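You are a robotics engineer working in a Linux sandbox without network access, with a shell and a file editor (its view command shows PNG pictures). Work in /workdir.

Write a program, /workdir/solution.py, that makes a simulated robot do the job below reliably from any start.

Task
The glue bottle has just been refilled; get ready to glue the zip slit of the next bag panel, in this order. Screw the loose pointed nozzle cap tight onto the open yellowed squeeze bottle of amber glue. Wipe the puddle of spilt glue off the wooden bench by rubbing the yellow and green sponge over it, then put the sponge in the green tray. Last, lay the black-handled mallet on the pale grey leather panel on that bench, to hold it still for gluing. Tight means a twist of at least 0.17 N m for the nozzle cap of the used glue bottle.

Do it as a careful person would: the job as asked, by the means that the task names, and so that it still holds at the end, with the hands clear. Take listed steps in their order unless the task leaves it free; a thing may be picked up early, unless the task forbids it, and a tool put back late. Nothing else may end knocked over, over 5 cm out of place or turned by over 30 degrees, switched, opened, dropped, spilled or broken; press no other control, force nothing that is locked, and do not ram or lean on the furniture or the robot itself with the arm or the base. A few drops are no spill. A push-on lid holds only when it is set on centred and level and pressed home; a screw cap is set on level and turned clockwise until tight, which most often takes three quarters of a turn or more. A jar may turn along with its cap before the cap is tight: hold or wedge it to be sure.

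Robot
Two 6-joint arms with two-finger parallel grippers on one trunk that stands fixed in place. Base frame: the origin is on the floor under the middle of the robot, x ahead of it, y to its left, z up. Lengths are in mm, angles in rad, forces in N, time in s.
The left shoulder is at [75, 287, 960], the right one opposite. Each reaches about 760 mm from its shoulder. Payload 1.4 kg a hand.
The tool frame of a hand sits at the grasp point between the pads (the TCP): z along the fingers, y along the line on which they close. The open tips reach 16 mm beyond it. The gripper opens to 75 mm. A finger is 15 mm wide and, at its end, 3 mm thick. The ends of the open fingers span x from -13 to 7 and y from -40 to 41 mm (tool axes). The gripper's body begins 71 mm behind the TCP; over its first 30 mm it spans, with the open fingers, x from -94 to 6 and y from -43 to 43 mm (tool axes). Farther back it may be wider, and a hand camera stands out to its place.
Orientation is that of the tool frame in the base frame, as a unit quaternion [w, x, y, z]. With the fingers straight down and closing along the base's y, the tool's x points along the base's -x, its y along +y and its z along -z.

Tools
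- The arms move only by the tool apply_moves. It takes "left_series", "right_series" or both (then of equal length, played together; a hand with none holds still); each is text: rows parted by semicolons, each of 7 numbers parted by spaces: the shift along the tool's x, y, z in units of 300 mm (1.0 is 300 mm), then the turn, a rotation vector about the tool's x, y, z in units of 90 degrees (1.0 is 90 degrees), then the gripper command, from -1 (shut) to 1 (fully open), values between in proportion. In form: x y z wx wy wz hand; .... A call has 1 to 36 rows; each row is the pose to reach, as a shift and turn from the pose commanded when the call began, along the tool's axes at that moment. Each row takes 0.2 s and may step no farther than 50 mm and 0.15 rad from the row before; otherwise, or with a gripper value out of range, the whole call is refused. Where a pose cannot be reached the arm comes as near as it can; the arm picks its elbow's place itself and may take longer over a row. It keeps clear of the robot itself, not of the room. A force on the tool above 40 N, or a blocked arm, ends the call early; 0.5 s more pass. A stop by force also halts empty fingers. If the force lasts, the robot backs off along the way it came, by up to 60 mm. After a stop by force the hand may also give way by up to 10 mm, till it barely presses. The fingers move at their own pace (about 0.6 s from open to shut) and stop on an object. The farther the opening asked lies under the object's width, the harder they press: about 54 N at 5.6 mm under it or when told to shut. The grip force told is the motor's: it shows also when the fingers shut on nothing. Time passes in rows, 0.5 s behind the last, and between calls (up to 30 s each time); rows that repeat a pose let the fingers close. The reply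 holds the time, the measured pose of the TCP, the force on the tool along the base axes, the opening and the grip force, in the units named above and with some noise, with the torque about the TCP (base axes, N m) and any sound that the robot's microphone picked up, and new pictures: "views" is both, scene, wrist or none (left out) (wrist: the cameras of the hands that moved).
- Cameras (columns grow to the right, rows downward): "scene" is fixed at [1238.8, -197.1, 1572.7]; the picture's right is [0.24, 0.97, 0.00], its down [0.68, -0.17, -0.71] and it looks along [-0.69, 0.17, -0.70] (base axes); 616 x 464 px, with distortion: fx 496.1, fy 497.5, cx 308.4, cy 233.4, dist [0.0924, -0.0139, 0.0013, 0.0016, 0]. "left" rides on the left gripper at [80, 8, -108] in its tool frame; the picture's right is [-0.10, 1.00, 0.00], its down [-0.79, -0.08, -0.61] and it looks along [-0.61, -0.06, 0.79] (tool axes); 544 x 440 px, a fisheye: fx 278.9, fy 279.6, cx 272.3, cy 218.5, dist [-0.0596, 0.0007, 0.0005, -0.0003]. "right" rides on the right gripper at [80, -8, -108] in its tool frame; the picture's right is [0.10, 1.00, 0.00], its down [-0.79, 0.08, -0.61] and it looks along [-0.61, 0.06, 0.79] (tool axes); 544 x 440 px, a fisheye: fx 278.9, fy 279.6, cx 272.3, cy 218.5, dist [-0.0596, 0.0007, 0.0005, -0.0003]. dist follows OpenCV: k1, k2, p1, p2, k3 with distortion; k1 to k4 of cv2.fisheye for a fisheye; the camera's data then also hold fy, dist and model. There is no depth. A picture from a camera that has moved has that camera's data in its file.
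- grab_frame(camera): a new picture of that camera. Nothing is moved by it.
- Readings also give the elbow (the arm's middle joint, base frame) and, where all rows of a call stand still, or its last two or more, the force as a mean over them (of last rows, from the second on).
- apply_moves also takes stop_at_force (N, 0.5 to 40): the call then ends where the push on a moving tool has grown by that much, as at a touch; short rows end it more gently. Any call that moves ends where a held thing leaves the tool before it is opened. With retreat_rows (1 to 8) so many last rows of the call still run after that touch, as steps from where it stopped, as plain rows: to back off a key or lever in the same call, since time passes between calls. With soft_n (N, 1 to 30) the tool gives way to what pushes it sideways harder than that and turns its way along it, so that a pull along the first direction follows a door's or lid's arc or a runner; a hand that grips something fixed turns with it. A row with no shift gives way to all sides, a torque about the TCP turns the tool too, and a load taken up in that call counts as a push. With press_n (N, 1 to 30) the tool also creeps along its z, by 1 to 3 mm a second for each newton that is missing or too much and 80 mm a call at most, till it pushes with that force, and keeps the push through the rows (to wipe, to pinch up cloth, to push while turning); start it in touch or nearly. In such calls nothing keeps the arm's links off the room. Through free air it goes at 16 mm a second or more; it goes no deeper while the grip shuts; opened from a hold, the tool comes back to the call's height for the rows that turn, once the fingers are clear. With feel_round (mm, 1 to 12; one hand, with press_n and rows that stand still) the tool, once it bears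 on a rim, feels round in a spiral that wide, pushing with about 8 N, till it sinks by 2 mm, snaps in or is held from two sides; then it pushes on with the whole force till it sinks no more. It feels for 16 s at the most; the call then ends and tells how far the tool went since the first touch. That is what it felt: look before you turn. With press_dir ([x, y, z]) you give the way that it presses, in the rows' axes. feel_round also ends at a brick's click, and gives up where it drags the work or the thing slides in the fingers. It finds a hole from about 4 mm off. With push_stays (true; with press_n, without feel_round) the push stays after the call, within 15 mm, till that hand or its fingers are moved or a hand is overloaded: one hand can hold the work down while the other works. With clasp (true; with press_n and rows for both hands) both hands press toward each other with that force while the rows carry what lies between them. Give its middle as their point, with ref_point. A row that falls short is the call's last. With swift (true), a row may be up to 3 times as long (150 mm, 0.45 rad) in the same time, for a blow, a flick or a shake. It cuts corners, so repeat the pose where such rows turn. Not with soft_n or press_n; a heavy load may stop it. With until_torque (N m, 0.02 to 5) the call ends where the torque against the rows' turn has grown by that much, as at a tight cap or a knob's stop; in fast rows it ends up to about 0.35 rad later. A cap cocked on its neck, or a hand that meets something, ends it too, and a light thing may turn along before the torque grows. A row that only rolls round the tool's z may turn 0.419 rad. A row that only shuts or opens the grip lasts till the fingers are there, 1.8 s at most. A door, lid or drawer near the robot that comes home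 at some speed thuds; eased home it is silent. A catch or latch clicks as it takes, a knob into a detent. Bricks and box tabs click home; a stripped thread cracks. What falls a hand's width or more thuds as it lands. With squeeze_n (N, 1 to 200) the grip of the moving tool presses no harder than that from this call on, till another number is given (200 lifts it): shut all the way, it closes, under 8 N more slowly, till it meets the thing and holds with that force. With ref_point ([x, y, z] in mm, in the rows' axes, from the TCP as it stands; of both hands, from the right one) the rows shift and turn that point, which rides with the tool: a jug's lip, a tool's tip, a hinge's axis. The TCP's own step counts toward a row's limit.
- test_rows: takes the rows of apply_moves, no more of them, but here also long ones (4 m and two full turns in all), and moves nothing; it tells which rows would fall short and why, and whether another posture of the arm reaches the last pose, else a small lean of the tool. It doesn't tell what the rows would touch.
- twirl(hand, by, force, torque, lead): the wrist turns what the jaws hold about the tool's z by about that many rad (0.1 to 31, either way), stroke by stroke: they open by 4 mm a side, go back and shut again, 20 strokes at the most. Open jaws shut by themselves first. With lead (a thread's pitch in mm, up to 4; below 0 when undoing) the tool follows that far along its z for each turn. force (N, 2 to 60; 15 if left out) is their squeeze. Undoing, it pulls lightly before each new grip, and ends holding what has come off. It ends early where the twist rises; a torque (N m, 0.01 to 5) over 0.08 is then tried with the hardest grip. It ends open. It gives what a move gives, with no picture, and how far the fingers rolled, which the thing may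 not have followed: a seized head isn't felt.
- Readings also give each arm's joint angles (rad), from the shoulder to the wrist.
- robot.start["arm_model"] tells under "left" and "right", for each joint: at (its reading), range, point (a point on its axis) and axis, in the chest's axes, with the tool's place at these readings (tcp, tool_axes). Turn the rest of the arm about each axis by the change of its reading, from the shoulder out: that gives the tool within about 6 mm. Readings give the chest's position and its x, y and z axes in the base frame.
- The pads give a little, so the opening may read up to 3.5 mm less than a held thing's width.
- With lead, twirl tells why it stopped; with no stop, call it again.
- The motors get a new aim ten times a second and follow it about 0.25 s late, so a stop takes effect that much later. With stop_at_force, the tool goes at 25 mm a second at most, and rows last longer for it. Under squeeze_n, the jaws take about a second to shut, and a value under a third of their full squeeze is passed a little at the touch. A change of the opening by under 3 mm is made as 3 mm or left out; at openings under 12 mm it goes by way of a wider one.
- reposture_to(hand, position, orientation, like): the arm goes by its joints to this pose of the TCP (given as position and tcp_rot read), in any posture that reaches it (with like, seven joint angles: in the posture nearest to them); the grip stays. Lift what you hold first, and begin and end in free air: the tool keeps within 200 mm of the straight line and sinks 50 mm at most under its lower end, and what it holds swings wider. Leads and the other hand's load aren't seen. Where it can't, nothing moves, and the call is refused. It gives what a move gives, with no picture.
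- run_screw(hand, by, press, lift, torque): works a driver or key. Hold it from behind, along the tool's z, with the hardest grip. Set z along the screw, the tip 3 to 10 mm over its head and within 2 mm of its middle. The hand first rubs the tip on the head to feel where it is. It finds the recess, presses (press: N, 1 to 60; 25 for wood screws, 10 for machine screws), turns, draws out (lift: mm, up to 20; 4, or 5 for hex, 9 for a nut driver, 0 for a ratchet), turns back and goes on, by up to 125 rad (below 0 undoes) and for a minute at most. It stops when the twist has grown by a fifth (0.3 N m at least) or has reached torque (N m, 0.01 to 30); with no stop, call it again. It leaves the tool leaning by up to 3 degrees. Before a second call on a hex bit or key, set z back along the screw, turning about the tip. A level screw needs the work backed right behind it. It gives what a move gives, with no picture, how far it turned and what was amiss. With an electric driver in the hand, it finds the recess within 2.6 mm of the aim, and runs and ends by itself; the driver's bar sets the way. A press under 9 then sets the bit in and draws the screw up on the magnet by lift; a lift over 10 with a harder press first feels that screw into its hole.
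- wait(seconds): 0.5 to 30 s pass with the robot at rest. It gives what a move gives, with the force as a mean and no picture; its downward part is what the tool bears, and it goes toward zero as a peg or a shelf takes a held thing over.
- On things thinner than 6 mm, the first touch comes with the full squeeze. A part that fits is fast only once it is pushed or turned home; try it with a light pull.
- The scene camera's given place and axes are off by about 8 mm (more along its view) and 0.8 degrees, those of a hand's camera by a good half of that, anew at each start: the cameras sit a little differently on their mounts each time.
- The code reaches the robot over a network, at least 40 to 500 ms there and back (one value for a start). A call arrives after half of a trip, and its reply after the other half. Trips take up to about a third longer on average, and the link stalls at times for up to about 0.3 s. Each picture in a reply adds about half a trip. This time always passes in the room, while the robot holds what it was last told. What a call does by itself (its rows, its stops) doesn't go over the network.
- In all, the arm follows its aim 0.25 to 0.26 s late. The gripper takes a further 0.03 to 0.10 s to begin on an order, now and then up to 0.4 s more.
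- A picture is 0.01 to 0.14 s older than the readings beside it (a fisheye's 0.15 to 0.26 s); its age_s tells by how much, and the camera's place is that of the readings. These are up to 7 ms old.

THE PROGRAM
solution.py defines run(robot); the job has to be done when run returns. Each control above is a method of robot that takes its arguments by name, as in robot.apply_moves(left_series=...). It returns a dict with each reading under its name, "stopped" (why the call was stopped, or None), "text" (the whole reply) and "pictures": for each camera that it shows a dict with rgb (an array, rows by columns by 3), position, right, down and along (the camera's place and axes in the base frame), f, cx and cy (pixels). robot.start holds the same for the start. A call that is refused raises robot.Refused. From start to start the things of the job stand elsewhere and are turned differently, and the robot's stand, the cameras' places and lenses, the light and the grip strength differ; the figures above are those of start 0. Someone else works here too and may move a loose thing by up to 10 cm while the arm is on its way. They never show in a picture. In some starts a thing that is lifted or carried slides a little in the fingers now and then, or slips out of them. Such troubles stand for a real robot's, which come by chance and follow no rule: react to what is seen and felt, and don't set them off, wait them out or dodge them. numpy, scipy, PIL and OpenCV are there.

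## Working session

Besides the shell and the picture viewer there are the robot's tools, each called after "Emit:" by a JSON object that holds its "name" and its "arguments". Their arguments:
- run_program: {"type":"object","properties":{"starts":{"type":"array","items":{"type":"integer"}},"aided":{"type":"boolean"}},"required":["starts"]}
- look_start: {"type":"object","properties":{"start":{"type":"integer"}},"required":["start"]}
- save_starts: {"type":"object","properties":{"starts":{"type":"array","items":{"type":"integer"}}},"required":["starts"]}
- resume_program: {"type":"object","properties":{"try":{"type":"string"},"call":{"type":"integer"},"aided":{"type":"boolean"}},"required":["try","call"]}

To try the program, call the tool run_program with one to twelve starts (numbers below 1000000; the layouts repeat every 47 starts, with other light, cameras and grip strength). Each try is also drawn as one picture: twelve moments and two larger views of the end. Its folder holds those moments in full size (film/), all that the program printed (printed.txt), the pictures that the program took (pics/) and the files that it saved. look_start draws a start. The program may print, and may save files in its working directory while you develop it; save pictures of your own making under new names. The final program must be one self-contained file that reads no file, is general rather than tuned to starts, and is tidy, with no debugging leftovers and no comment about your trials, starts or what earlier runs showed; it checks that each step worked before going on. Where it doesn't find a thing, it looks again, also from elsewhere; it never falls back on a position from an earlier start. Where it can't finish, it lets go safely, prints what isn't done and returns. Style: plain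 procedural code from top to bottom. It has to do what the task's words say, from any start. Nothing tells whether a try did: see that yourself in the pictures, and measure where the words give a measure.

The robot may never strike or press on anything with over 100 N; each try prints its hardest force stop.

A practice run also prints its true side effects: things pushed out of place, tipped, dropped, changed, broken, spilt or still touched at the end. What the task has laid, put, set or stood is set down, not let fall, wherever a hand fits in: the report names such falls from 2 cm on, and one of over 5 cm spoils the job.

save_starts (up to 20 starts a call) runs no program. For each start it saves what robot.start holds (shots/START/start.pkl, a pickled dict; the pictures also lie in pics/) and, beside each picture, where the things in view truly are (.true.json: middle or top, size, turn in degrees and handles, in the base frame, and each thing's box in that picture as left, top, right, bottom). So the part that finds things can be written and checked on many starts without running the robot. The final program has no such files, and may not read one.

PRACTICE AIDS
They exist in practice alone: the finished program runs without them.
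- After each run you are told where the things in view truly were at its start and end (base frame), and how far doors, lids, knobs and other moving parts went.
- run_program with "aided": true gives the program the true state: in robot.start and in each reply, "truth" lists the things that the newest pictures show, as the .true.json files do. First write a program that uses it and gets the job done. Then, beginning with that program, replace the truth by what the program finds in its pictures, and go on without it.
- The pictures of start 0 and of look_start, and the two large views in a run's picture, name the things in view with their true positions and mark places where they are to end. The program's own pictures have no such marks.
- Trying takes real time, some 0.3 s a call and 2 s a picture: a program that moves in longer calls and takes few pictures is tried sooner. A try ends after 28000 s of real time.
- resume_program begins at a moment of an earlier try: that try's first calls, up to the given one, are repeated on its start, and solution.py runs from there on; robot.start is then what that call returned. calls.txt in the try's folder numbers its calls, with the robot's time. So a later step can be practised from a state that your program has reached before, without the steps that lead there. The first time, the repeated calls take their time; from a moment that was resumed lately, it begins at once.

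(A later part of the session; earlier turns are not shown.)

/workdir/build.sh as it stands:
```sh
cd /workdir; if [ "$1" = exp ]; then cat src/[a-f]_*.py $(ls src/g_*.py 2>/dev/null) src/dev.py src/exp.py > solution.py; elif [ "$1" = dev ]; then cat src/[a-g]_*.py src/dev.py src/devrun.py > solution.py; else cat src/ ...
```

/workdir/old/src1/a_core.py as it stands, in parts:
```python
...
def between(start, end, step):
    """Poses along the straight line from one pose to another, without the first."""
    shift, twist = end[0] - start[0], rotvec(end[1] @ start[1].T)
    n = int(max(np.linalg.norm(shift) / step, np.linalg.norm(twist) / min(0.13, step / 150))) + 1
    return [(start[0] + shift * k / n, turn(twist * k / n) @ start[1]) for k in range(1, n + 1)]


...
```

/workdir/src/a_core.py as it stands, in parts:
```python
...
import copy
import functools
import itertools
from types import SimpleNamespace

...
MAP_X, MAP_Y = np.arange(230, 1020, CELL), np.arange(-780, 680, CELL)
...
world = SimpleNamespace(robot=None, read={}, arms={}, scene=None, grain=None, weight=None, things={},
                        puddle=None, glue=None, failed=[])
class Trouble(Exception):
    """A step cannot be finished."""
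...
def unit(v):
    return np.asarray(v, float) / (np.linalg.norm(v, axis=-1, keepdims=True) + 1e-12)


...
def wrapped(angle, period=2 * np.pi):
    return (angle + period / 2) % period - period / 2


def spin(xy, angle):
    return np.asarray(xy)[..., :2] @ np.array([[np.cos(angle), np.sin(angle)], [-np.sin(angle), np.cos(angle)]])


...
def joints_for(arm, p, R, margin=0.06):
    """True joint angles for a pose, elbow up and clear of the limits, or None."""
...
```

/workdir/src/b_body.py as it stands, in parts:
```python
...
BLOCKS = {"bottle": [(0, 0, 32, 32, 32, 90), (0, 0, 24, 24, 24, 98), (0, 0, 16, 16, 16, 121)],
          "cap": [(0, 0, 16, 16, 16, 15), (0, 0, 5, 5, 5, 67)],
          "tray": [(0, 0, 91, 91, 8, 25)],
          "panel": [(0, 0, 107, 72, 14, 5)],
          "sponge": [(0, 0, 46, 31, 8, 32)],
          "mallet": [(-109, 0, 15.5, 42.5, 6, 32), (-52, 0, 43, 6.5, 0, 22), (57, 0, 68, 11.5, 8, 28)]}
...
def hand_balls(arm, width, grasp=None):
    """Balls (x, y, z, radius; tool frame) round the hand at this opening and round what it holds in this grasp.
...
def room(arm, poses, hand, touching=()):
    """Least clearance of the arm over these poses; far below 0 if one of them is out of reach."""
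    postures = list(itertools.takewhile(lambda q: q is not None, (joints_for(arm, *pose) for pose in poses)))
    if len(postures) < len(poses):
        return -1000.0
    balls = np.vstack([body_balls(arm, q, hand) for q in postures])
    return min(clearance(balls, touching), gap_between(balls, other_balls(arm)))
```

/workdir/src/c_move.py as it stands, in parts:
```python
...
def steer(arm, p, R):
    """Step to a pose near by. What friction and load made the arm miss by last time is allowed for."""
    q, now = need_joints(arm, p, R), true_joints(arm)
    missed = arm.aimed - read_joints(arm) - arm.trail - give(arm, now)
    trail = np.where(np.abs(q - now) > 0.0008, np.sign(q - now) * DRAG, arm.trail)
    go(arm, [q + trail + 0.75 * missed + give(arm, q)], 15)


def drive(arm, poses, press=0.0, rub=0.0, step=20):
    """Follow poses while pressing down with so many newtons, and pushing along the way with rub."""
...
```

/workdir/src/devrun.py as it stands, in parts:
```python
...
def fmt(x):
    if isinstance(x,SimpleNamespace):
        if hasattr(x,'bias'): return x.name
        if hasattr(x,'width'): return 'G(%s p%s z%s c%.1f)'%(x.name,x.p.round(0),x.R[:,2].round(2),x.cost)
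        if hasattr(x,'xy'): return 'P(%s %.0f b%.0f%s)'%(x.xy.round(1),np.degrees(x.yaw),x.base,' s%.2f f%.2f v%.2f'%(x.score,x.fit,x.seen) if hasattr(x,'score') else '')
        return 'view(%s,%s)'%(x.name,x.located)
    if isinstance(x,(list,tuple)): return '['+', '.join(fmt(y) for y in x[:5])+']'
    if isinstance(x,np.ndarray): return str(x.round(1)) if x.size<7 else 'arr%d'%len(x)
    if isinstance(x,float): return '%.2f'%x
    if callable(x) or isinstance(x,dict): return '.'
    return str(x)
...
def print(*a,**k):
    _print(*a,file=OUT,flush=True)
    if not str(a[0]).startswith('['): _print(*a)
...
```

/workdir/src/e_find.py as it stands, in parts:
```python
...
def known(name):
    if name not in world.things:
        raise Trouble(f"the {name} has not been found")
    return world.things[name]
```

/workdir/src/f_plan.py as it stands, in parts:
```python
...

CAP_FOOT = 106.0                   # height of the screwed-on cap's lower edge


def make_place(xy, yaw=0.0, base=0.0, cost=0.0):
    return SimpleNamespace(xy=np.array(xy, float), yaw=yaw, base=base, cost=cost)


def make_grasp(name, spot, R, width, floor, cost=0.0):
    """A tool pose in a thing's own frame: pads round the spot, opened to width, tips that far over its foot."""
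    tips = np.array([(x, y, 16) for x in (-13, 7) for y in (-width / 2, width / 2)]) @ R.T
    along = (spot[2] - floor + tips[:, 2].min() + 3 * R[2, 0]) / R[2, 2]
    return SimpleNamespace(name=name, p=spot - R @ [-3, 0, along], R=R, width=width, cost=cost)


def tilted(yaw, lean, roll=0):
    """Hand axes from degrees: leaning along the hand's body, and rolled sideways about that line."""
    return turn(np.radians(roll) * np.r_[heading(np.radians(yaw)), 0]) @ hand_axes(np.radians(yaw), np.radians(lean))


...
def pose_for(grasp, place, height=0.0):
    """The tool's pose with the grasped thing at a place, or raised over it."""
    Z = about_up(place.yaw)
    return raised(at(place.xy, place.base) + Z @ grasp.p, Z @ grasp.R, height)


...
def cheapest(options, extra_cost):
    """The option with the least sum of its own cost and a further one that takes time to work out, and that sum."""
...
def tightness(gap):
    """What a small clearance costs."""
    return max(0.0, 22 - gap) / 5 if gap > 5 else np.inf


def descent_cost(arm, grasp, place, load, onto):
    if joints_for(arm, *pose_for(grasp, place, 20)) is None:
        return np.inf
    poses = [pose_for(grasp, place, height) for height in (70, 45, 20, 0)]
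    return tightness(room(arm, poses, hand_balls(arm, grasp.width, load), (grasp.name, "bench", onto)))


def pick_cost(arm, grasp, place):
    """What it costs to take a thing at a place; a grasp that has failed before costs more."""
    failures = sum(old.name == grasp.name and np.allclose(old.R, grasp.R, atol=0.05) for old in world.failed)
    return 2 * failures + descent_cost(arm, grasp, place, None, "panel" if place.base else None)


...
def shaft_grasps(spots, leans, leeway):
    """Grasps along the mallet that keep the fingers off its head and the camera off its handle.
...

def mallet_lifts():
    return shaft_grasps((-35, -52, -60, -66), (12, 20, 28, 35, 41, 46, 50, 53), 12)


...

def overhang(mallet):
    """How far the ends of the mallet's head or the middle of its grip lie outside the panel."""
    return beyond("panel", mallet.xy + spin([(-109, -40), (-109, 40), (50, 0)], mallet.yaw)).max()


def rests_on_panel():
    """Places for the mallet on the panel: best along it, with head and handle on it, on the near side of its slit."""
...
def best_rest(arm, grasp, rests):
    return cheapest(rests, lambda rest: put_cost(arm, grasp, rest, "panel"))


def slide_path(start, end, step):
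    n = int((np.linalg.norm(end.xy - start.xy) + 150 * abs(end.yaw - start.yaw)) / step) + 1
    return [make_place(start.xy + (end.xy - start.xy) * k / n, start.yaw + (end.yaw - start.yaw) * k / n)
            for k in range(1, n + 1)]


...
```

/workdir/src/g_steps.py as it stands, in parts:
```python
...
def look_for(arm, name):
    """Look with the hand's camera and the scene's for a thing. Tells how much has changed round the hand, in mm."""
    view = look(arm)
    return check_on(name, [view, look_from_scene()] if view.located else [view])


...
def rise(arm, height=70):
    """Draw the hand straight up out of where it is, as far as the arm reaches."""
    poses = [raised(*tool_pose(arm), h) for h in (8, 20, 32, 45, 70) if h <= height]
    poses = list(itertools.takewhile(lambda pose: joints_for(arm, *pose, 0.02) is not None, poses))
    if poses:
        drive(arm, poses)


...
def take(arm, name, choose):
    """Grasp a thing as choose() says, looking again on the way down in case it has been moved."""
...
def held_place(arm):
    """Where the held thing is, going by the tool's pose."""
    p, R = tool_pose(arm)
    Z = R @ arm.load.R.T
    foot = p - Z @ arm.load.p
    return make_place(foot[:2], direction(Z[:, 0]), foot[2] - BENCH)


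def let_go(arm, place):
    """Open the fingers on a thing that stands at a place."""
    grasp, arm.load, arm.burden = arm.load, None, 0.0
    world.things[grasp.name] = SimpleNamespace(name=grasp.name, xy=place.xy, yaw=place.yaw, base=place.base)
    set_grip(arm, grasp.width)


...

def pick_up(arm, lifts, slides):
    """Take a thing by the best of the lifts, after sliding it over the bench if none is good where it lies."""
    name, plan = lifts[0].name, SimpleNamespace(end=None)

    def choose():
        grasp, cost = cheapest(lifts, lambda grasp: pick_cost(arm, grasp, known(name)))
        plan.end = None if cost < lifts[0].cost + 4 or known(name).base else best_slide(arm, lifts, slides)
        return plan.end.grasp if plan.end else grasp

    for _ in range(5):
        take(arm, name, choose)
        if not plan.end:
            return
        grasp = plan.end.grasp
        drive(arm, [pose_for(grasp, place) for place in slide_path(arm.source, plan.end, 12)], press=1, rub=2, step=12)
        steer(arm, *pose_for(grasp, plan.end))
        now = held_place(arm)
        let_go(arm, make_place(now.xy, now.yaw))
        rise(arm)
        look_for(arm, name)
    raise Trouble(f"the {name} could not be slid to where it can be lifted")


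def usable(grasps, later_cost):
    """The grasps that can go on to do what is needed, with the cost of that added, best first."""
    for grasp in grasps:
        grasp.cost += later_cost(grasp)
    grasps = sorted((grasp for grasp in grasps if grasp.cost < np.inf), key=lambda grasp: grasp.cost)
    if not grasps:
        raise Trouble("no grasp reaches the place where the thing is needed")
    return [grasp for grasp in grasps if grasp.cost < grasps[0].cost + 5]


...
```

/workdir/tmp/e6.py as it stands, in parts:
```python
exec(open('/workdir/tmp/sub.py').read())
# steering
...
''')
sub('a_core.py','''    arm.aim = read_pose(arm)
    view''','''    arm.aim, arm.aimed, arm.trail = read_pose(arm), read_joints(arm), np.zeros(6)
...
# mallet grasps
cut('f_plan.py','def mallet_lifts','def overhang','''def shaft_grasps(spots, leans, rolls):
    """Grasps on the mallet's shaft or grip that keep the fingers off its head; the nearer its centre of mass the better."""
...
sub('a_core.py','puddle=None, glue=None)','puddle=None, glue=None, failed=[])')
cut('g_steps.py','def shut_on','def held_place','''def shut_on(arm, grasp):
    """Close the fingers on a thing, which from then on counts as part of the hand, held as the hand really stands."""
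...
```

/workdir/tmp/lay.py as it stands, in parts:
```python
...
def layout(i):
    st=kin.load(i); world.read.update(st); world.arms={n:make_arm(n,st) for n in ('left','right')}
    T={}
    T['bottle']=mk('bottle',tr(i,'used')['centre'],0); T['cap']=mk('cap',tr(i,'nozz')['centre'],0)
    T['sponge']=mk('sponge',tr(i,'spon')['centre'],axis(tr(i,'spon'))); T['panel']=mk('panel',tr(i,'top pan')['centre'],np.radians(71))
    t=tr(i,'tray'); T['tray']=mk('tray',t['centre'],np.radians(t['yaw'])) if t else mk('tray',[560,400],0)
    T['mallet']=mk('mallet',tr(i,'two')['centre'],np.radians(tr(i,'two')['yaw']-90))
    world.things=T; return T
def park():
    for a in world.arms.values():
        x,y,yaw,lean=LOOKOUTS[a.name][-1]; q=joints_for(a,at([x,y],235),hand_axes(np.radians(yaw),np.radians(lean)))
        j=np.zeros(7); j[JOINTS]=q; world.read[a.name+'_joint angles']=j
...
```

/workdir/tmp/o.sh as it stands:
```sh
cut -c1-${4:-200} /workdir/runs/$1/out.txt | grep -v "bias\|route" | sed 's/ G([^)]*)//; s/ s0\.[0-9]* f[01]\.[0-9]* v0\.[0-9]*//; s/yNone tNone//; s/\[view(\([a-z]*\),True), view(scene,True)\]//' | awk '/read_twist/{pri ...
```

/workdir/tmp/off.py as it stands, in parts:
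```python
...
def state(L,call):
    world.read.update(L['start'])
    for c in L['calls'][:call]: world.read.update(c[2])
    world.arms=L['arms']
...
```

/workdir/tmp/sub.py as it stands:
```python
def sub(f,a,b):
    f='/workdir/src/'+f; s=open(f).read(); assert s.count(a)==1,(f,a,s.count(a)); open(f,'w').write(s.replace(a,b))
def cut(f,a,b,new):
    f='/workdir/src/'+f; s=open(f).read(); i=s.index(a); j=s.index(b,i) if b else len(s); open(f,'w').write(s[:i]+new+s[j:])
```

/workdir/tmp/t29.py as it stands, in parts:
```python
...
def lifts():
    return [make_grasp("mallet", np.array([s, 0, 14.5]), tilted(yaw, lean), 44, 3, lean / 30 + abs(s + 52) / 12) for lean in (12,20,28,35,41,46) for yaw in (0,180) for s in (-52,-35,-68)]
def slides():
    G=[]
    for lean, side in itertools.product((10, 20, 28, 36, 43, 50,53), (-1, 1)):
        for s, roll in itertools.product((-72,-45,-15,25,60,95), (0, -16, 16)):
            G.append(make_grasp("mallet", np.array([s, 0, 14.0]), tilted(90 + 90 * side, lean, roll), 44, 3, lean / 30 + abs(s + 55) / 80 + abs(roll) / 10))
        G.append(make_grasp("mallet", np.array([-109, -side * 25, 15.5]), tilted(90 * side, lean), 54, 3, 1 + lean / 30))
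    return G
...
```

```bash
cd /workdir; awk 'NR%6==1' tmp/mem.txt | cut -c1-150; sh tmp/o.sh 027_start141 1 60 170
```

```text
17:16:54 357 3626 13/1.8/python3.13 13/0.4/process_api 4/0.0/sh 3/0.0/ps 3/0.0/awk 3/0.0/bash 
17:18:54 1282 2702 247/16.5/python3.13 246/23.5/python3.13 242/23.4/python3.13 208/13.6/python3.13 139/30.0/python3.13 40/42.8/python3.13 
17:20:54 2628 1356 454/12.5/python3.13 449/11.9/python3.13 448/11.7/python3.13 448/12.9/python3.13 403/17.3/python3.13 388/12.8/python3.13 
17:22:54 2766 1218 464/7.4/python3.13 454/7.0/python3.13 453/7.9/python3.13 451/7.6/python3.13 450/9.7/python3.13 449/6.8/python3.13 
17:24:55 2836 1147 475/6.1/python3.13 471/5.8/python3.13 465/6.7/python3.13 462/5.8/python3.13 462/4.9/python3.13 454/5.3/python3.13 
17:26:55 2874 1110 475/4.7/python3.13 474/4.8/python3.13 472/5.6/python3.13 471/4.5/python3.13 469/4.4/python3.13 469/4.6/python3.13 
17:28:55 2889 1095 478/5.5/python3.13 477/3.8/python3.13 474/4.0/python3.13 472/4.5/python3.13 470/3.6/python3.13 470/3.7/python3.13 
17:30:55 2018 1965 478/5.8/python3.13 476/5.8/python3.13 473/5.3/python3.13 471/3.9/python3.13 20/0.4/process_api 15/0.1/python3.13 
17:32:55 1249 2735 499/9.0/python3.13 483/7.4/python3.13 16/0.4/process_api 15/0.2/python3.13 15/0.2/python3.13 15/0.2/python3.13 
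17:34:55 797 3187 523/11.1/python3.13 15/0.2/python3.13 14/0.4/process_api 13/1.7/python3.13 4/0.0/sh 3/0.0/sh 
17:36:55 808 3175 532/12.7/python3.13 15/0.2/python3.13 14/0.4/process_api 13/1.7/python3.13 4/0.0/sh 3/0.0/sh 
17:38:56 824 3160 549/13.5/python3.13 15/0.2/python3.13 14/0.4/process_api 13/1.7/python3.13 4/0.0/sh 3/0.0/sh 
17:40:56 835 3149 560/14.3/python3.13 15/0.2/python3.13 14/0.4/process_api 13/1.7/python3.13 4/0.0/sh 3/0.0/sh 
17:42:56 840 3144 573/14.7/python3.13 15/0.2/python3.13 14/0.4/process_api 13/1.7/python3.13 4/0.0/sh 3/0.0/sh 
17:44:56 865 3118 597/15.1/python3.13 15/0.2/python3.13 14/0.4/process_api 13/1.7/python3.13 4/0.0/sh 3/0.0/sh 
17:46:56 870 3113 600/15.7/python3.13 15/0.2/python3.13 14/0.4/process_api 13/1.7/python3.13 4/0.0/sh 3/0.0/sh 
17:48:57 889 3095 619/16.2/python3.13 15/0.2/python3.13 14/0.4/process_api 13/1.7/python3.13 4/0.0/sh 3/0.0/sh 
17:50:57 329 3655 15/0.2/python3.13 14/0.4/process_api 13/1.7/python3.13 4/0.0/sh 3/0.0/ps 3/0.0/awk 
[12] take_stock  -> None bottleP([ 558.5 -137.4] 0 b0) true [550, -141, 819] y105.0 t0
 capP([ 499.5 -307. ] 0 b0) true [490, -310, 793] y-90.0 t0
 trayP([508.5 356.2] 22 b0) true [506, 354, 772] y-68.0 t0
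 panelP([700.2  20.7] 71 b0) true [700, 14, 763] 
 spongeP([467.3 120.2] 136 b0) true [460, 117, 776] 
 malletP([ 722.6 -282.7] 112 b0) true [715, -285, 772] y-160.0 t2
arr1783 4.0s
[16] check_on cap  -> 0.59 cap=0.81/0.72 bot=0.35/0.74 tra=0.71 pan=0.75 spo=0.78 mal!0.34 | cap:0.81/0.72 mal:0.43/1.00 now P([ 500.1
[18] lower right P([ 500.1 -306.8] 0 b0) [55, 42] -> 40.53 tcp[ 482.7 -306.1   60. ] op45.9 F[-4.0, -1.0
[20] check_on cap  -> 0.03 cap=0.80/0.70 bot=0.35/0.61 tra=0.71 pan=0.77 spo=0.79 mal!0.32 | cap:0.80/0.70 mal:0.44/1.00 now P([ 500. 
[26] lower right P([ 500.  -306.8] 0 b0) [30, 20, 10, 4, 0] -> -0.16 tcp[ 493.3 -308.1   19.3] op45.9 F[
[27] shut_on right -> None tcp[ 494.9 -308.3   18.9] op30.4 F[0.4, 0.2, 0.0] [490, -310, 794] y-90.0 t0 
[28] cap_in_hand  -> [ 2.3  0.1 19.7] [490, -310, 794] y-90.0 t0 
[31] check_hold right -> None tcp[ 556.1 -150.4  160.8] op30.4 F[-3.9, -0.6, -1.0][548, -149, 933] y-12.0 t1 
[33] check_on bottle  -> 0.60 bot=0.32/0.76 tra=0.71 pan=0.91 spo=0.85 mal=0.44 | bot:0.36/0.76 now P([ 558.4 -138. ] 0 b0 s0.42 f0.75
[35] lower right P([ 558.4 -138. ] 79 b106) [30, 26] -> 31.08 tcp[ 559.1 -145.7  156. ] op30.4 F[3.2, 0.4, 2.7] [552, -144
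[36] cap_in_hand  -> [ 1.7  0.1 20. ] [552, -144, 930] y-11.0 t1 
[43] lower right P([ 558.4 -137.9] 79 b106) [22, 18, 15, 12, 8] -> 3.90 tcp[ 557.2 -143.4  128.8] op30.4 F[3.2, 0.4, 2.6] 
[43] find_neck  -> 3.90  
[47] let_go right P([ 558.4 -137.9] 0 b106) -> None tcp[ 554.3 -135.6  126.9] op46.5 F[1.6, 0.2, 1.2] 
[50] cap_on_bottle  -> [ 559.2 -135.1  870.8] [552, -139, 902] y-126.0 t0 
[52] best_hold  ->  
[55] check_on bottle  -> 1.94 bot=0.40/0.69 tra=0.69 pan=0.91 spo=0.80 mal=0.48 | bot:0.41/0.68 now P([ 560.4 -136.7] 0 b0 s0.42 f0.75 
[58] lower left P([ 560.4 -136.7] 0 b0) [55, 42] -> 41.23 tcp[ 554.4 -101.2  124.4] op75.0 F[-6.0, 3.
[60] cap_on_bottle  -> [ 563.9 -142.7  871.5] [552, -139, 902] y-126.0 t0 
[66] lower left P([ 563.9 -142.7] 0 b0) [30, 20, 12, 5, 0] -> -0.63 tcp[ 561.6 -128.5   82.5] op75.0 
[67] hold_bottle left right -> None tcp[ 560.1 -127.7   80.3] op56.1 F[-1.3, 1.4, 1.9][550, -140, 819] y103.0 t0 2.2s
[71] cap_on_bottle  -> [ 558.1 -136.7  869.2] [550, -140, 902] y-126.0 t0 
[76] lower right P([ 558.1 -136.7] 77 b106) [24, 14, 6, 0, 0] -> 0.48 tcp[ 555.8 -145.9  125.8] op46.5 F[3.8, 0.2, 0.0] [5
0.02 0.01 0.08 0.03 0.08 0.08 0.10 0.07 0.08 0.10 0.07 0.12 0.07 0.06 0.09 0.07 0.07 0.10 0.06 0.05 0.10 0.09 0.10 0.06 0.07 0.08 0.07 0.05 0.20 0.28 0.32 0.33 [159] cap_on_bottle  -> [ 553.6 -141.2  867.8] [548, -142, 898] y167.0 t0 
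[162] usable  -> [G(sponge p[-7.  0. 27.] z[ 0.47  0.   -0.88] c0.3),, G(sponge p[-6.  0. 27.] z[ 0.34  0.   -0.94] c0.
[166] check_on sponge  -> 0.00 spo=0.90 bot=0.30/0.67 tra=0.71 pan=0.88 mal=0.39 | spo:0.89/1.00 now P([467.3 120.2] 136 b0 s0.89 f1.00
[168] lower left P([467.3 120.2] 136 b0) [55, 42] -> 41.15 tcp[453.3 133.8  68.6] op75.0 F[-3.7, 1.7,
[170] check_on sponge  -> 0.00 spo=0.88 bot=0.32/0.69 tra=0.71 pan=0.88 mal=0.37 | spo:0.88/1.00 now P([467.3 120.2] 136 b0 s0.89 f1.00
[176] lower left P([467.3 120.2] 136 b0) [30, 20, 10, 4, 0] -> -1.22 tcp[460.9 125.6  26.2] op75.0 F[
[177] shut_on left -> None tcp[465.  123.3  27.5] op33.8 F[-0.2, 0.7, 1.6] [461, 116, 777]  
[178] check_hold left -> None tcp[448.3 137.9  96. ] op32.2 F[3.3, -1.7, -1.6][445, 128, 841]  
[179] check_hold left -> None tcp[475.2  34.9  99.8] op32.2 F[-3.5, 3.2, -0.2][473, 28, 844]  
[183] lower left P([497.8  18.2] -214 b0) [45, 20, 8, 0] -> 5.34 tcp[497.3  19.2  32.9] op32.2 F[3.1, -1.6, 1.0] [494, 
[201] rub  -> None tcp[514.3  10.6  94.1] op32.2 F[5.0, -2.1, -1.2] 
[204] glue_left  -> []  
[205] check_hold left -> None tcp[479.8 351.4  94.2] op32.2 F[2.8, 0.0, -1.8][478, 345, 841]  
[207] check_on tray  -> 0.00 tra=0.73 bot=0.31/0.70 pan=0.87 mal=0.38 | tra:0.73/1.00 now P([508.5 356.2] 22 b0) true
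[213] lower left P([508.5 356.2] -173 b3) [50, 35, 20, 10, 4] -> 2.86 tcp[505.7 356.5  33.4] op32.2 F[-2.5, -0.7, 4.3] 
[215] let_go left P([509.8 355.8] -173 b3) -> None tcp[501.6 354.8  25.4] op75.0 F[0.1, 0.0, 2.3] 
[220] sponge_in_tray  -> True  
[220] usable  -> [G(mallet p[-74.   2.  23.] z[ 0.72 -0.17 -0.67] c9.3),, G(mallet p[-64.   2.  24.] z[ 0.66 -0.18 
[220] best_slide  -> None  
the right hand has no way to grasp the mallet; trying again
[239] take_stock  -> None bottleP([ 556.2 -139.2] 0 b0) true [548, -142, 819] y99.0 t0
 trayP([508.5 356.2] 22 b0) true [506, 354, 772] y-68.0 t0
 panelP([700.2  20.6] 71 b0) true [700, 14, 763] 
 capP([ 556.2 -139.2] 0 b106) true [548, -142, 898] y167.0 t0
 malletP([ 722.9 -282.6] 112 b0) true [715, -285, 772] y-160.0 t2
[] 3.7s
[239] usable  -> [G(mallet p[-66.   2.  23.] z[ 0.72 -0.17 -0.67] c12.1)]  3.1s
[239] best_slide  -> None  
the right hand has no way to grasp the mallet; trying again
[258] take_stock  -> None bottleP([ 556.3 -138.6] 0 b0) true [548, -142, 819] y99.0 t0
 trayP([508.4 356.1] 22 b0) true [506, 354, 772] y-68.0 t0
```

```bash
cd /workdir && sh tmp/o.sh 027_start163 | grep -n "best_slide\|shut_on right\|trying\|let_go right\|lower right P.*30, 20" | cut -c1-190 | tail -75
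```

```text
85:[311] best_slide  -> P([ 666.6 -285. ] -182 b0)  5.9s
89:[325] lower right P([ 666.6 -285. ] -162 b0) [30, 20, 10, 4, 0] -> -0.27 tcp[ 673.3 -281.3   19.8] op44.4 F[-7.8, -0.2, 2.0] [660, -297, 772] y-73.0 
90:[326] shut_on right -> None tcp[ 673.2 -282.1   18.6] op17.8 F[-8.0, -0.3, 0.8] [659, -294, 772] y-74.0 t2 
91:[329] let_go right P([ 666.9 -278.5] 179 b0) -> None tcp[ 674.2 -291.1   19.1] op44.0 F[6.6, 0.5, 0.0] 
93:[332] best_slide  -> P([ 666.6 -273.5] 200 b0)  5.3s
97:[346] lower right P([ 666.6 -273.5] 180 b0) [30, 20, 10, 4, 0] -> -0.18 tcp[ 673.1 -272.2   19.9] op44.0 F[3.5, 0.2, -0.4] [660, -285, 772] y-90.0 t2
98:[347] shut_on right -> None tcp[ 673.  -271.9   19.9] op18.1 F[5.8, 0.3, 0.3] [660, -284, 772] y-91.0 t2 
99:[350] let_go right P([ 668.8 -278.3] -161 b0) -> None tcp[ 671.9 -271.1   19.2] op44.0 F[0.8, -1.1, 3.4] 
101:[353] best_slide  -> P([ 668.8 -278.3] -181 b0)  6.0s
105:[367] lower right P([ 668.8 -278.3] -161 b0) [30, 20, 10, 4, 0] -> -0.96 tcp[ 676.  -275.5   19.1] op44.0 F[4.2, -0.8, -1.6] [662, -292, 772] y-73.0 
106:[368] shut_on right -> None tcp[ 675.5 -275.7   19.6] op17.8 F[9.0, 0.1, 0.4] [661, -288, 772] y-75.0 t2 
107:[371] let_go right P([ 669.9 -271.6] 180 b0) -> None tcp[ 675.5 -281.1   18.9] op43.7 F[0.2, 1.3, -0.8] 
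109:the mallet could not be slid to where it can be lifted; trying again
117:[393] best_slide  -> P([ 665. -265.] 200 b0)  5.7s
121:[407] lower right P([ 665. -265.] 180 b0) [30, 20, 10, 4, 0] -> -1.26 tcp[ 672.4 -265.    18.8] op43.7 F[-0.4, 0.1, -0.8] [662, -27
122:[408] shut_on right -> None tcp[ 672.3 -264.9   18.9] op18.5 F[2.2, 0.3, -0.2] [662, -276, 772] y-92.0 t2 
123:[411] let_go right P([ 665.2 -269.9] -161 b0) -> None tcp[ 671.7 -262.3   18.8] op43.7 F[-6.8, -0.8, 1.2] 
125:[414] best_slide  -> P([ 665.2 -269.9] -181 b0)  6.1s
129:[428] lower right P([ 665.2 -269.9] -161 b0) [30, 20, 10, 4, 0] -> -0.64 tcp[ 672.2 -267.    19.4] op43.7 F[11.8, -0.9, -1.4] [662, -280, 772] y-74.0
130:[429] shut_on right -> None tcp[ 671.8 -267.2   18.9] op18.5 F[8.5, -1.7, -0.1] [662, -279, 772] y-74.0 t2 
131:[432] let_go right P([ 665.1 -264.6] -180 b0) -> None tcp[ 672.2 -273.9   18.7] op43.7 F[0.2, -0.3, -1.4] 
133:[435] best_slide  -> P([ 668.1 -259.2] -161 b0)  5.7s
137:[449] lower right P([ 668.1 -259.2] -181 b0) [30, 20, 10, 4, 0] -> 1.31 tcp[ 676.  -259.4   21.4] op43.7 F[-10.1, -0.3, 0.9] [662, -271, 772] y-91.0 
138:[450] shut_on right -> None tcp[ 676.  -259.5   21.3] op17.4 F[-5.9, -1.1, 1.7] [662, -271, 772] y-91.0 t2 
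139:[453] let_go right P([ 670.1 -264.4] -162 b0) -> None tcp[ 673.8 -252.5   19. ] op43.7 F[0.2, 0.0, 1.8] 
141:[456] best_slide  -> P([ 670.1 -264.4] -182 b0)  5.7s
145:[470] lower right P([ 670.1 -264.4] -162 b0) [30, 20, 10, 4, 0] -> -0.75 tcp[ 677.2 -260.8   19.3] op43.7 F[5.9, -0.1, -0.5] [664, -277, 772] y-73.0 
146:[471] shut_on right -> None tcp[ 677.3 -261.5   19.5] op18.1 F[7.0, 0.0, -0.2] [663, -274, 772] y-75.0 t2 
147:[474] let_go right P([ 670.  -258.5] 179 b0) -> None tcp[ 676.4 -265.6   18.4] op44.0 F[-3.9, 0.9, 1.1] 
149:[477] best_slide  -> P([ 684.  -253.4] 198 b0)  5.5s
153:[491] lower right P([ 684.  -253.4] 178 b0) [30, 20, 10, 4, 0] -> 2.61 tcp[ 693.2 -253.    22.7] op44.0 F[0.5, -0.7, 1.9] [664, -265, 772] y-92.0 t2 
154:[492] shut_on right -> None tcp[ 693.1 -252.7   22.5] op12.9 F[1.0, 0.4, 2.3] [664, -263, 772] y-93.0 t2 
155:[495] let_go right P([ 687.  -259.3] -163 b0) -> None tcp[ 691.6 -255.5   18.6] op44.0 F[0.1, -1.7, 2.1] 
157:the mallet could not be slid to where it can be lifted; trying again
165:[517] best_slide  -> P([ 671.1 -264.8] 176 b0)  5.6s
169:[531] lower right P([ 671.1 -264.8] 196 b0) [30, 20, 10, 4, 0] -> -0.61 tcp[ 676.8 -262.2   19.4] op44.0 F[-4.2, 0.6, -1.7] [667, -
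170:[532] shut_on right -> None tcp[ 677.  -263.    19.7] op18.5 F[4.5, 0.6, 0.4] [667, -274, 772] y-76.0 t2 
171:[535] let_go right P([ 672.9 -258.8] 177 b0) -> None tcp[ 677.7 -266.6   19. ] op44.4 F[-4.3, 0.0, 2.8] 
173:[538] best_slide  -> P([ 648.8 -225.1] 180 b0)  5.3s
177:[552] lower right P([ 691.8 -250.5] 180 b0) [30, 20, 10, 4, 0] -> -0.73 tcp[ 660.  -251.1   19.7] op44.4 F[-1.8, 0.2, -0.3] [669, -265, 772] y-94.0 t
178:[553] shut_on right -> None tcp[ 660.2 -252.2   19.9] op21.1 F[-3.8, 0.6, -1.2] [669, -264, 772] y-94.0 t2 
179:[556] let_go right P([ 651.9 -226.4] 180 b0) -> None tcp[ 616.7 -226.3   18.9] op44.0 F[6.3, -1.0, 0.4] 
181:[559] best_slide  -> P([ 651.9 -226.4] 200 b0)  6.1s
185:[573] lower right P([ 651.9 -226.4] 180 b0) [30, 20, 10, 4, 0] -> 0.90 tcp[ 689.3 -226.7   21. ] op44.0 F[0.0, 0.8, 1.3] [632, -239, 772] y-94.0 t
186:[574] shut_on right -> None tcp[ 689.4 -228.3   21. ] op13.3 F[1.6, 0.1, 1.3] [632, -240, 772] y-93.0 t2 
187:[577] let_go right P([ 655.9 -226.5] -160 b0) -> None tcp[ 685.3 -210.7   18.9] op44.4 F[1.9, -0.1, 1.9] 
189:[580] best_slide  -> P([ 655.9 -226.5] -180 b0)  6.1s
193:[594] lower right P([ 655.9 -226.5] -160 b0) [30, 20, 10, 4, 0] -> -0.82 tcp[ 661.8 -223.6   19.2] op44.4 F[-6.3, -0.3, 1.2] [636, -244, 772] y-73.0 
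194:[595] shut_on right -> None tcp[ 662.5 -224.8   19.2] op13.3 F[-6.7, -1.1, 0.7] [636, -242, 772] y-72.0 t2 
195:[598] let_go right P([ 655.7 -223. ] -180 b0) -> None tcp[ 662.2 -221.7   19.7] op44.4 F[-1.3, 0.6, 0.4] 
197:[601] best_slide  -> P([ 639.7 -218.9] -161 b0)  5.9s
201:[615] lower right P([ 639.7 -218.9] -181 b0) [30, 20, 10, 4, 0] -> -0.13 tcp[ 687.6 -218.9   19.9] op44.4 F[-0.7, -0.8, 0.7] [635, -230, 772] y-91
202:[616] shut_on right -> None tcp[ 687.6 -218.6   19.7] op13.7 F[-1.6, 0.6, 0.8] [635, -229, 772] y-92.0 t2 
203:[619] let_go right P([ 639.9 -216.7] -160 b0) -> None tcp[ 682.  -201.3   19. ] op43.7 F[0.3, 0.0, 0.4] 
205:the mallet could not be slid to where it can be lifted; trying again
213:[641] best_slide  -> P([ 637.6 -217.6] 179 b0)  5.7s
217:[655] lower right P([ 637.6 -217.6] 199 b0) [30, 20, 10, 4, 0] -> 0.64 tcp[ 682.7 -202.9   20.7] op43.7 F[-0.4, -0.3, -0.5] [634
218:[656] shut_on right -> None tcp[ 682.5 -203.2   20.4] op13.7 F[2.9, -0.5, -0.2] [634, -227, 772] y-73.0 t2 
219:[659] let_go right P([ 639.6 -219.3] 179 b0) -> None tcp[ 683.8 -223.7   18.9] op43.7 F[1.0, 0.4, 2.5] 
221:[662] best_slide  -> P([ 641.7 -214.5] 198 b0)  5.8s
225:[676] lower right P([ 641.7 -214.5] 178 b0) [30, 20, 10, 4, 0] -> -0.36 tcp[ 688.2 -216.    19.7] op43.7 F[-0.5, 0.0, -0.4] [636, -226, 772] y-92.
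226:[677] shut_on right -> None tcp[ 688.2 -215.5   19.6] op13.3 F[-2.1, -0.2, 1.4] [636, -225, 772] y-93.0 t2 
227:[680] let_go right P([ 644. -213.] -162 b0) -> None tcp[ 686.  -198.3   19.3] op43.7 F[3.4, -0.7, -0.1] 
229:[683] best_slide  -> P([ 644. -213.] -182 b0)  6.1s
233:[697] lower right P([ 644. -213.] -162 b0) [30, 20, 10, 4, 0] -> -0.41 tcp[ 679.8 -200.7   19.7] op43.7 F[3.6, -0.2, -1.0] [638, -226, 772] y-74.0
234:[698] shut_on right -> None tcp[ 680.1 -201.2   20. ] op13.3 F[8.8, 1.5, -0.3] [638, -224, 772] y-74.0 t2 
235:[701] let_go right P([ 645.2 -213.5] 178 b0) -> None tcp[ 680.3 -220.5   19.2] op43.7 F[-3.5, -0.3, 1.1] 
237:[704] best_slide  -> P([ 645.  -209.5] 198 b0)  5.4s
241:[718] lower right P([ 645.  -209.5] 178 b0) [30, 20, 10, 4, 0] -> -1.15 tcp[ 681.6 -211.6   18.9] op43.7 F[-6.8, -0.5, 1.2] [639, -221, 772] y-93.
242:[719] shut_on right -> None tcp[ 683.3 -211.5   19.2] op13.3 F[-3.1, -0.2, 0.1] [639, -220, 773] y-93.0 t2 
243:[722] let_go right P([ 645.4 -208.6] -163 b0) -> None tcp[ 680.3 -193.3   18.7] op44.4 F[1.0, -1.1, 1.6] 
245:[725] best_slide  -> P([ 530.1 -319.5] -283 b0)  5.7s
249:[739] lower right P([ 645.4 -208.6] -163 b0) [30, 20, 10, 4, 0] -> 2.09 tcp[ 681.9 -198.2   22.2] op44.4 F[-0.5, -0.7, 0.9] [640, -221, 772] y-75.
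250:[740] shut_on right -> None tcp[ 682.3 -199.2   22.2] op13.3 F[1.0, -0.6, 1.3] [640, -220, 772] y-75.0 t2 
251:[744] let_go right P([ 533.6 -322.7] 78 b0) -> None tcp[ 522.4 -358.5   18. ] op44.0 F[-0.9, -0.3, 2.1] 
```

```bash
cd /workdir && cp -r src old/src4 && python - <<'E'
exec(open('/workdir/tmp/sub.py').read())
sub('a_core.py','import functools\n','import functools\nimport heapq\n')
cut('f_plan.py','def descent_cost','def pick_cost','''def descent_cost(arm, grasp, place, load, onto):
    """What the narrowest gap on the way down to a place costs, and an arm that is stretched nearly straight there."""
    q = joints_for(arm, *pose_for(grasp, place, 20))
    if q is None:
        return np.inf
    poses = [pose_for(grasp, place, height) for height in (70, 45, 20, 0)]
    gap = room(arm, poses, hand_balls(arm, grasp.width, load), (grasp.name, "bench", onto))
    return tightness(gap) + 8 * max(0.0, 0.7 - q[2])


''')
cut('f_plan.py','def mallet_lifts','def overhang','''def head_grasps(leans, cost):
    """Grasps round the nearer half of the mallet's head."""
    return [make_grasp("mallet", np.array([-109, -24 * side, 15.5]), tilted(90 * side, lean, roll), 54 - abs(roll) / 2, 3,
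                       cost + lean / 30 + abs(roll) / 8)
            for side, lean, roll in itertools.product((-1, 1), leans, (0, -14, 14))]


def mallet_lifts():
    return shaft_grasps((-35, -52, -60), (12, 20, 28, 35, 41, 46), 12) + head_grasps((16, 25, 33, 40, 46), 3)


def mallet_slides():
    """Ways to slide the mallet: held anywhere along it or by its head, or with shut fingers hooked over the head."""
    grasps = shaft_grasps((-63, -45, 10, 50, 95), (12, 26, 38, 47), 80) + head_grasps((16, 28, 39, 48), 1)
    for side, yaw, lean in itertools.product((-22, 22), (0, -25, 25, -45, 45), (46, 52, 58)):
        R = tilted(yaw, lean)
        grasps.append(SimpleNamespace(name="mallet", p=[-92, side, 24] - R @ [7, 0, 16], R=R, width=0,
                                      cost=3 + lean / 30 + abs(yaw) / 30))
    return grasps


''')
cut('f_plan.py','def slide_path',None,'''def footprint(name, place):
    corners = [(x + u * length, y + v * width) for x, y, length, width, _, _ in BLOCKS[name] for u in (-1, 1) for v in (-1, 1)]
    return place.xy + spin(corners, place.yaw)


def best_slide(arm, lifts, slides):
    """Search a grid of places for the least sliding, with new grasps if need be, after which a lift can take the thing.

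    Gives the first slide's grasp and the places along its way, or None.
    """
    thing = world.things.pop(lifts[0].name)
    hands = [hand_balls(arm, grasp.width, grasp) for grasp in slides]
    moves = [(move, np.linalg.norm(move)) for move in itertools.product((-1, 0, 1), repeat=3) if any(move)]
    front = MAP_X[np.argmax((world.weight > 0).mean(1) > 0.25)] + 10
    side = max(WORK_WIDTH / 2, np.abs(footprint(thing.name, thing)[:, 1]).max() + 10)

    @functools.cache
    def place_at(cell):
        place = make_place(thing.xy + 40 * np.array(cell[:2]), thing.yaw + np.radians(20) * cell[2])
        x, y = footprint(thing.name, place).T
        return place if cell == (0, 0, 0) or (x.min() > front and np.abs(y).max() < side and max(map(abs, cell[:2])) < 5) else None

    LOOSE, LIFTED = -1, -2
    queue = [(grasp.cost + pick_cost(arm, grasp, thing), k, (0, 0, 0), ()) for k, grasp in enumerate(slides)]
    heapq.heapify(queue)
    done, found = {(LOOSE, (0, 0, 0))}, None
    while queue and queue[0][0] < np.inf and len(done) < 150000 and not found:
        cost, hold, cell, way = heapq.heappop(queue)
        if (hold, cell) in done or not place_at(cell):
            continue
        done.add((hold, cell))
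        place, way = place_at(cell), way + ((hold, cell),)
        if hold == LIFTED:
            first = itertools.takewhile(lambda state: state[0] != LOOSE, way)
            found = slides[way[0][0]], [place_at(cell) for _, cell in first]
            nexts = []
        elif hold == LOOSE:
            lift = cheapest(lifts, lambda grasp: pick_cost(arm, grasp, place))[1] - lifts[0].cost
            nexts = [(1.5 * lift, LIFTED, cell)] + [(5 + grasp.cost, k, cell) for k, grasp in enumerate(slides)]
        else:
            grasp = slides[hold]
            gap = room(arm, [pose_for(grasp, place)], hands[hold], (thing.name, "bench"))
            if gap < 8:
                continue
            back = -unit(spin(grasp.R[:, 2], place.yaw))
            nexts = [(tightness(gap) / 2, LOOSE, cell)]
            nexts += [(far + tightness(gap) / 4, hold, tuple(a + b for a, b in zip(cell, move))) for move, far in moves
                      if grasp.width or (not move[2] and back @ move[:2] > 0.75 * far)]
        for more, *state in nexts:
            if tuple(state) not in done:
                heapq.heappush(queue, (cost + more, *state, way))
    world.things[thing.name] = thing
    return found
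''')
sub('f_plan.py','''CAP_FOOT = 106.0                   # height of the screwed-on cap's lower edge
''','''CAP_FOOT = 106.0                   # height of the screwed-on cap's lower edge
WORK_WIDTH = 1160                  # of the stretch of bench before the robot on which things may be slid
''')
cut('g_steps.py','def pick_up','def usable','''def slide(arm, places):
    """Slide the held thing over the bench through these places, and leave it there."""
    grasp = arm.load
    poses = [pose_for(grasp, place) for place in places]
    drive(arm, [pose for a, b in zip(poses, poses[1:]) for pose in between(a, b, 14)], press=1, rub=2, step=14)
    steer(arm, *poses[-1])
    now = held_place(arm)
    let_go(arm, make_place(now.xy, now.yaw))
    rise(arm)
    look_for(arm, grasp.name)


def pick_up(arm, lifts, slides):
    """Take a thing by the best of the lifts, after sliding it over the bench if none is good where it lies."""
    name, plan = lifts[0].name, SimpleNamespace(way=None)

    def choose():
        lift, cost = cheapest(lifts, lambda grasp: pick_cost(arm, grasp, known(name)))
        found = cost > lifts[0].cost + 5 and not known(name).base and best_slide(arm, lifts, slides)
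        grasp, plan.way = found or (lift, None)
        return grasp

    for _ in range(5):
        take(arm, name, choose)
        if not plan.way:
            return
        slide(arm, plan.way)
    raise Trouble(f"the {name} could not be slid to where it can be lifted")


''')
E
cat > tmp/t41.py <<'E'
exec(open('/workdir/tmp/lay.py').read())
for i in eval(sys.argv[1]):
    T=layout(i); T['cap'].xy=T['bottle'].xy; T['cap'].base=106; park(); arm=world.arms['right']; t=time.time()
    if len(sys.argv)>2:
        for n in ('bottle','mallet','panel'): T[n].xy=T[n].xy+[float(sys.argv[2]),0]
    try:
        rests=rests_on_panel()
        U=usable(mallet_lifts(), lambda g: best_rest(arm,g,rests)[1]); t1=time.time()-t; n=0; s=''
        while n<4:
            g,c=cheapest(U,lambda g:pick_cost(arm,g,T['mallet']))
            if c<U[0].cost+5: break
            t2=time.time(); f=best_slide(arm,U,mallet_slides()); n+=1
            if not f: s+=' NOSLIDE'; break
            e=f[1][-1]
            s+=' [s%.0f w%.0f: %s %+.0f n%d %.0fs]'%(f[0].p[0],f[0].width,(e.xy-T['mallet'].xy).round(),np.degrees(e.yaw-T['mallet'].yaw),len(f[1])-1,time.time()-t2)
            T['mallet'].xy,T['mallet'].yaw=e.xy,e.yaw
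        g=g or U[0]; r=best_rest(arm,g,rests)[0]
        print(i,len(U),'%.1f %.1f'%(U[0].cost,c),'s%.0f'%g.p[0],'l%.0f r%.0f'%(np.degrees(np.arccos(-g.R[2,2])),np.degrees(g.R[2,1])),spin(r.xy-T['panel'].xy,-T['panel'].yaw).round(),'%.0f'%np.degrees(wrapped(r.yaw-T['panel'].yaw)),'o%.0f'%overhang(r),s,flush=True)
    except Trouble as e: print(i,e)
E
(timeout 560 python tmp/t41.py "range(0,47,2)" > tmp/t41a.txt 2>&1 & timeout 560 python tmp/t41.py "range(1,47,2)" > tmp/t41b.txt 2>&1; wait); cat tmp/t41a.txt tmp/t41b.txt | cut -c1-170
```

```text
0 7 4.9 8.3 s-107 l48 r-14 [29. 38.] 16 o-20 
2 10 4.9 7.0 s-111 l48 r14 [30. 10.] 0 o-22 
4 17 4.3 4.3 s-109 l40 r-0 [30. 10.] 0 o-22 
6 10 4.9 4.9 s-109 l46 r-0 [20. 10.] 0 o-18  [s18 w44: [-160.    0.] -80 n4 3s]
8 38 1.9 4.8 s-41 l37 r-14 [-40.  26.] 172 o-18 
10 10 4.9 9.8 s-74 l48 r-14 [30.  6.] -8 o-11  [s-100 w0: [-40.   0.] +0 n1 0s]
12 38 1.9 3.7 s-61 l46 r0 [20. 10.] 0 o-18 
14 19 3.9 4.6 s-109 l46 r-0 [30. 10.] 0 o-22  [s-37 w44: [-40.   0.] +0 n1 0s]
16 64 1.2 1.4 s-59 l28 r0 [20. 10.] 0 o-18 
18 31 3.7 4.1 s-109 l33 r0 [30. 10.] 0 o-22 
20 38 1.9 3.7 s-61 l46 r0 [20. 10.] 0 o-18 
22 28 3.7 7.7 s-23 l43 r-14 [-40.  10.] -180 o-17 
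24 72 1.2 1.4 s-59 l28 r0 [20. 10.] 0 o-18 
26 20 3.9 6.4 s-64 l43 r-14 [20. 10.] 0 o-18  [s-49 w44: [  0. -40.] +20 n1 0s]
28 14 4.3 8.0 s-66 l48 r-14 [20. 10.] 0 o-18  [s-109 w54: [0. 0.] +40 n2 1s]
30 52 1.5 1.8 s-60 l35 r0 [20. 10.] 0 o-18 
32 20 3.9 6.5 s-64 l43 r-14 [20. 10.] 0 o-18 
34 32 3.3 5.1 s-61 l46 r0 [30.  6.] -8 o-11 
36 36 1.5 2.8 s-60 l41 r0 [20. 10.] 0 o-18 
38 32 3.3 7.2 s-24 l37 r-14 [-38.  41.] 164 o-17 
40 10 4.9 5.8 s-111 l36 r14 [30. 10.] 0 o-22  [s-109 w54: [-40. -80.] +20 n2 1s]
42 54 1.4 1.8 s-60 l35 r0 [20. 10.] 0 o-18 
44 54 1.4 1.8 s-60 l35 r0 [20. 10.] 0 o-18 
46 15 4.3 4.3 s-109 l40 r-0 [30. 10.] 0 o-22 
1 54 1.4 1.8 s-60 l35 r0 [20. 10.] 0 o-18 
3 38 1.9 3.7 s-61 l46 r0 [20. 10.] 0 o-18 
5 32 3.2 4.1 s-109 l33 r0 [30. 10.] 0 o-22 
7 32 3.3 4.2 s-109 l33 r0 [30. 10.] 0 o-22 
9 31 3.3 5.1 s-61 l46 r0 [30.  6.] -8 o-11  [s-111 w47: [-40.   0.] +20 n1 0s]
11 32 3.3 5.0 s-63 l37 r-14 [20. 10.] 0 o-18 
13 32 3.3 7.2 s-24 l37 r-14 [-38.  41.] 164 o-17 
15 38 1.9 4.1 s-109 l33 r0 [30. 10.] 0 o-22 
17 36 1.5 2.8 s-60 l41 r0 [20. 10.] 0 o-18 
19 64 1.2 1.4 s-59 l28 r0 [20. 10.] 0 o-18 
21 20 3.9 6.5 s-66 l48 r-14 [30. 10.] 0 o-22 
23 19 3.9 6.5 s-64 l43 r-14 [20. 10.] 0 o-18  [s-109 w54: [0. 0.] +20 n1 0s]
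25 32 3.2 5.4 s-69 l46 r0 [30. -4.] -8 o-21 
27 9 4.9 5.8 s-111 l36 r14 [30. 10.] 0 o-22  [s-109 w54: [-40. -40.] +60 n3 1s]
29 20 3.9 6.5 s-66 l48 r-14 [30. 10.] 0 o-22  [s-99 w0: [-40.   0.] +0 n1 0s]
31 32 3.3 7.2 s-24 l37 r-14 [-38.  41.] 164 o-17 
33 32 3.3 7.2 s-24 l37 r-14 [-38.  41.] 164 o-17 
35 56 1.5 3.6 s-59 l24 r-14 [20. 10.] 0 o-18 
37 27 3.3 7.7 s-23 l43 r-14 [-40.  10.] -180 o-17 
39 54 1.4 3.5 s-41 l37 r-14 [-30.  10.] -180 o-22 
41 54 1.4 3.5 s-41 l37 r-14 [-30.  10.] -180 o-22 
43 20 3.9 5.8 s-109 l46 r-0 [30. 10.] 0 o-22 
45 54 1.4 1.8 s-60 l35 r0 [20. 10.] 0 o-18 
```

```bash
cd /workdir && sed -i "s/if isinstance(x,(list,tuple)): return '\['+', '.join(fmt(y) for y in x\[:5\])+'\]'/if isinstance(x,(list,tuple)): return '['+', '.join(fmt(y) for y in (x if len(x)<6 else list(x[:3])+list(x[-1:])))+']'/" src/devrun.py && sh build.sh dev
```

```text
(no output)
```

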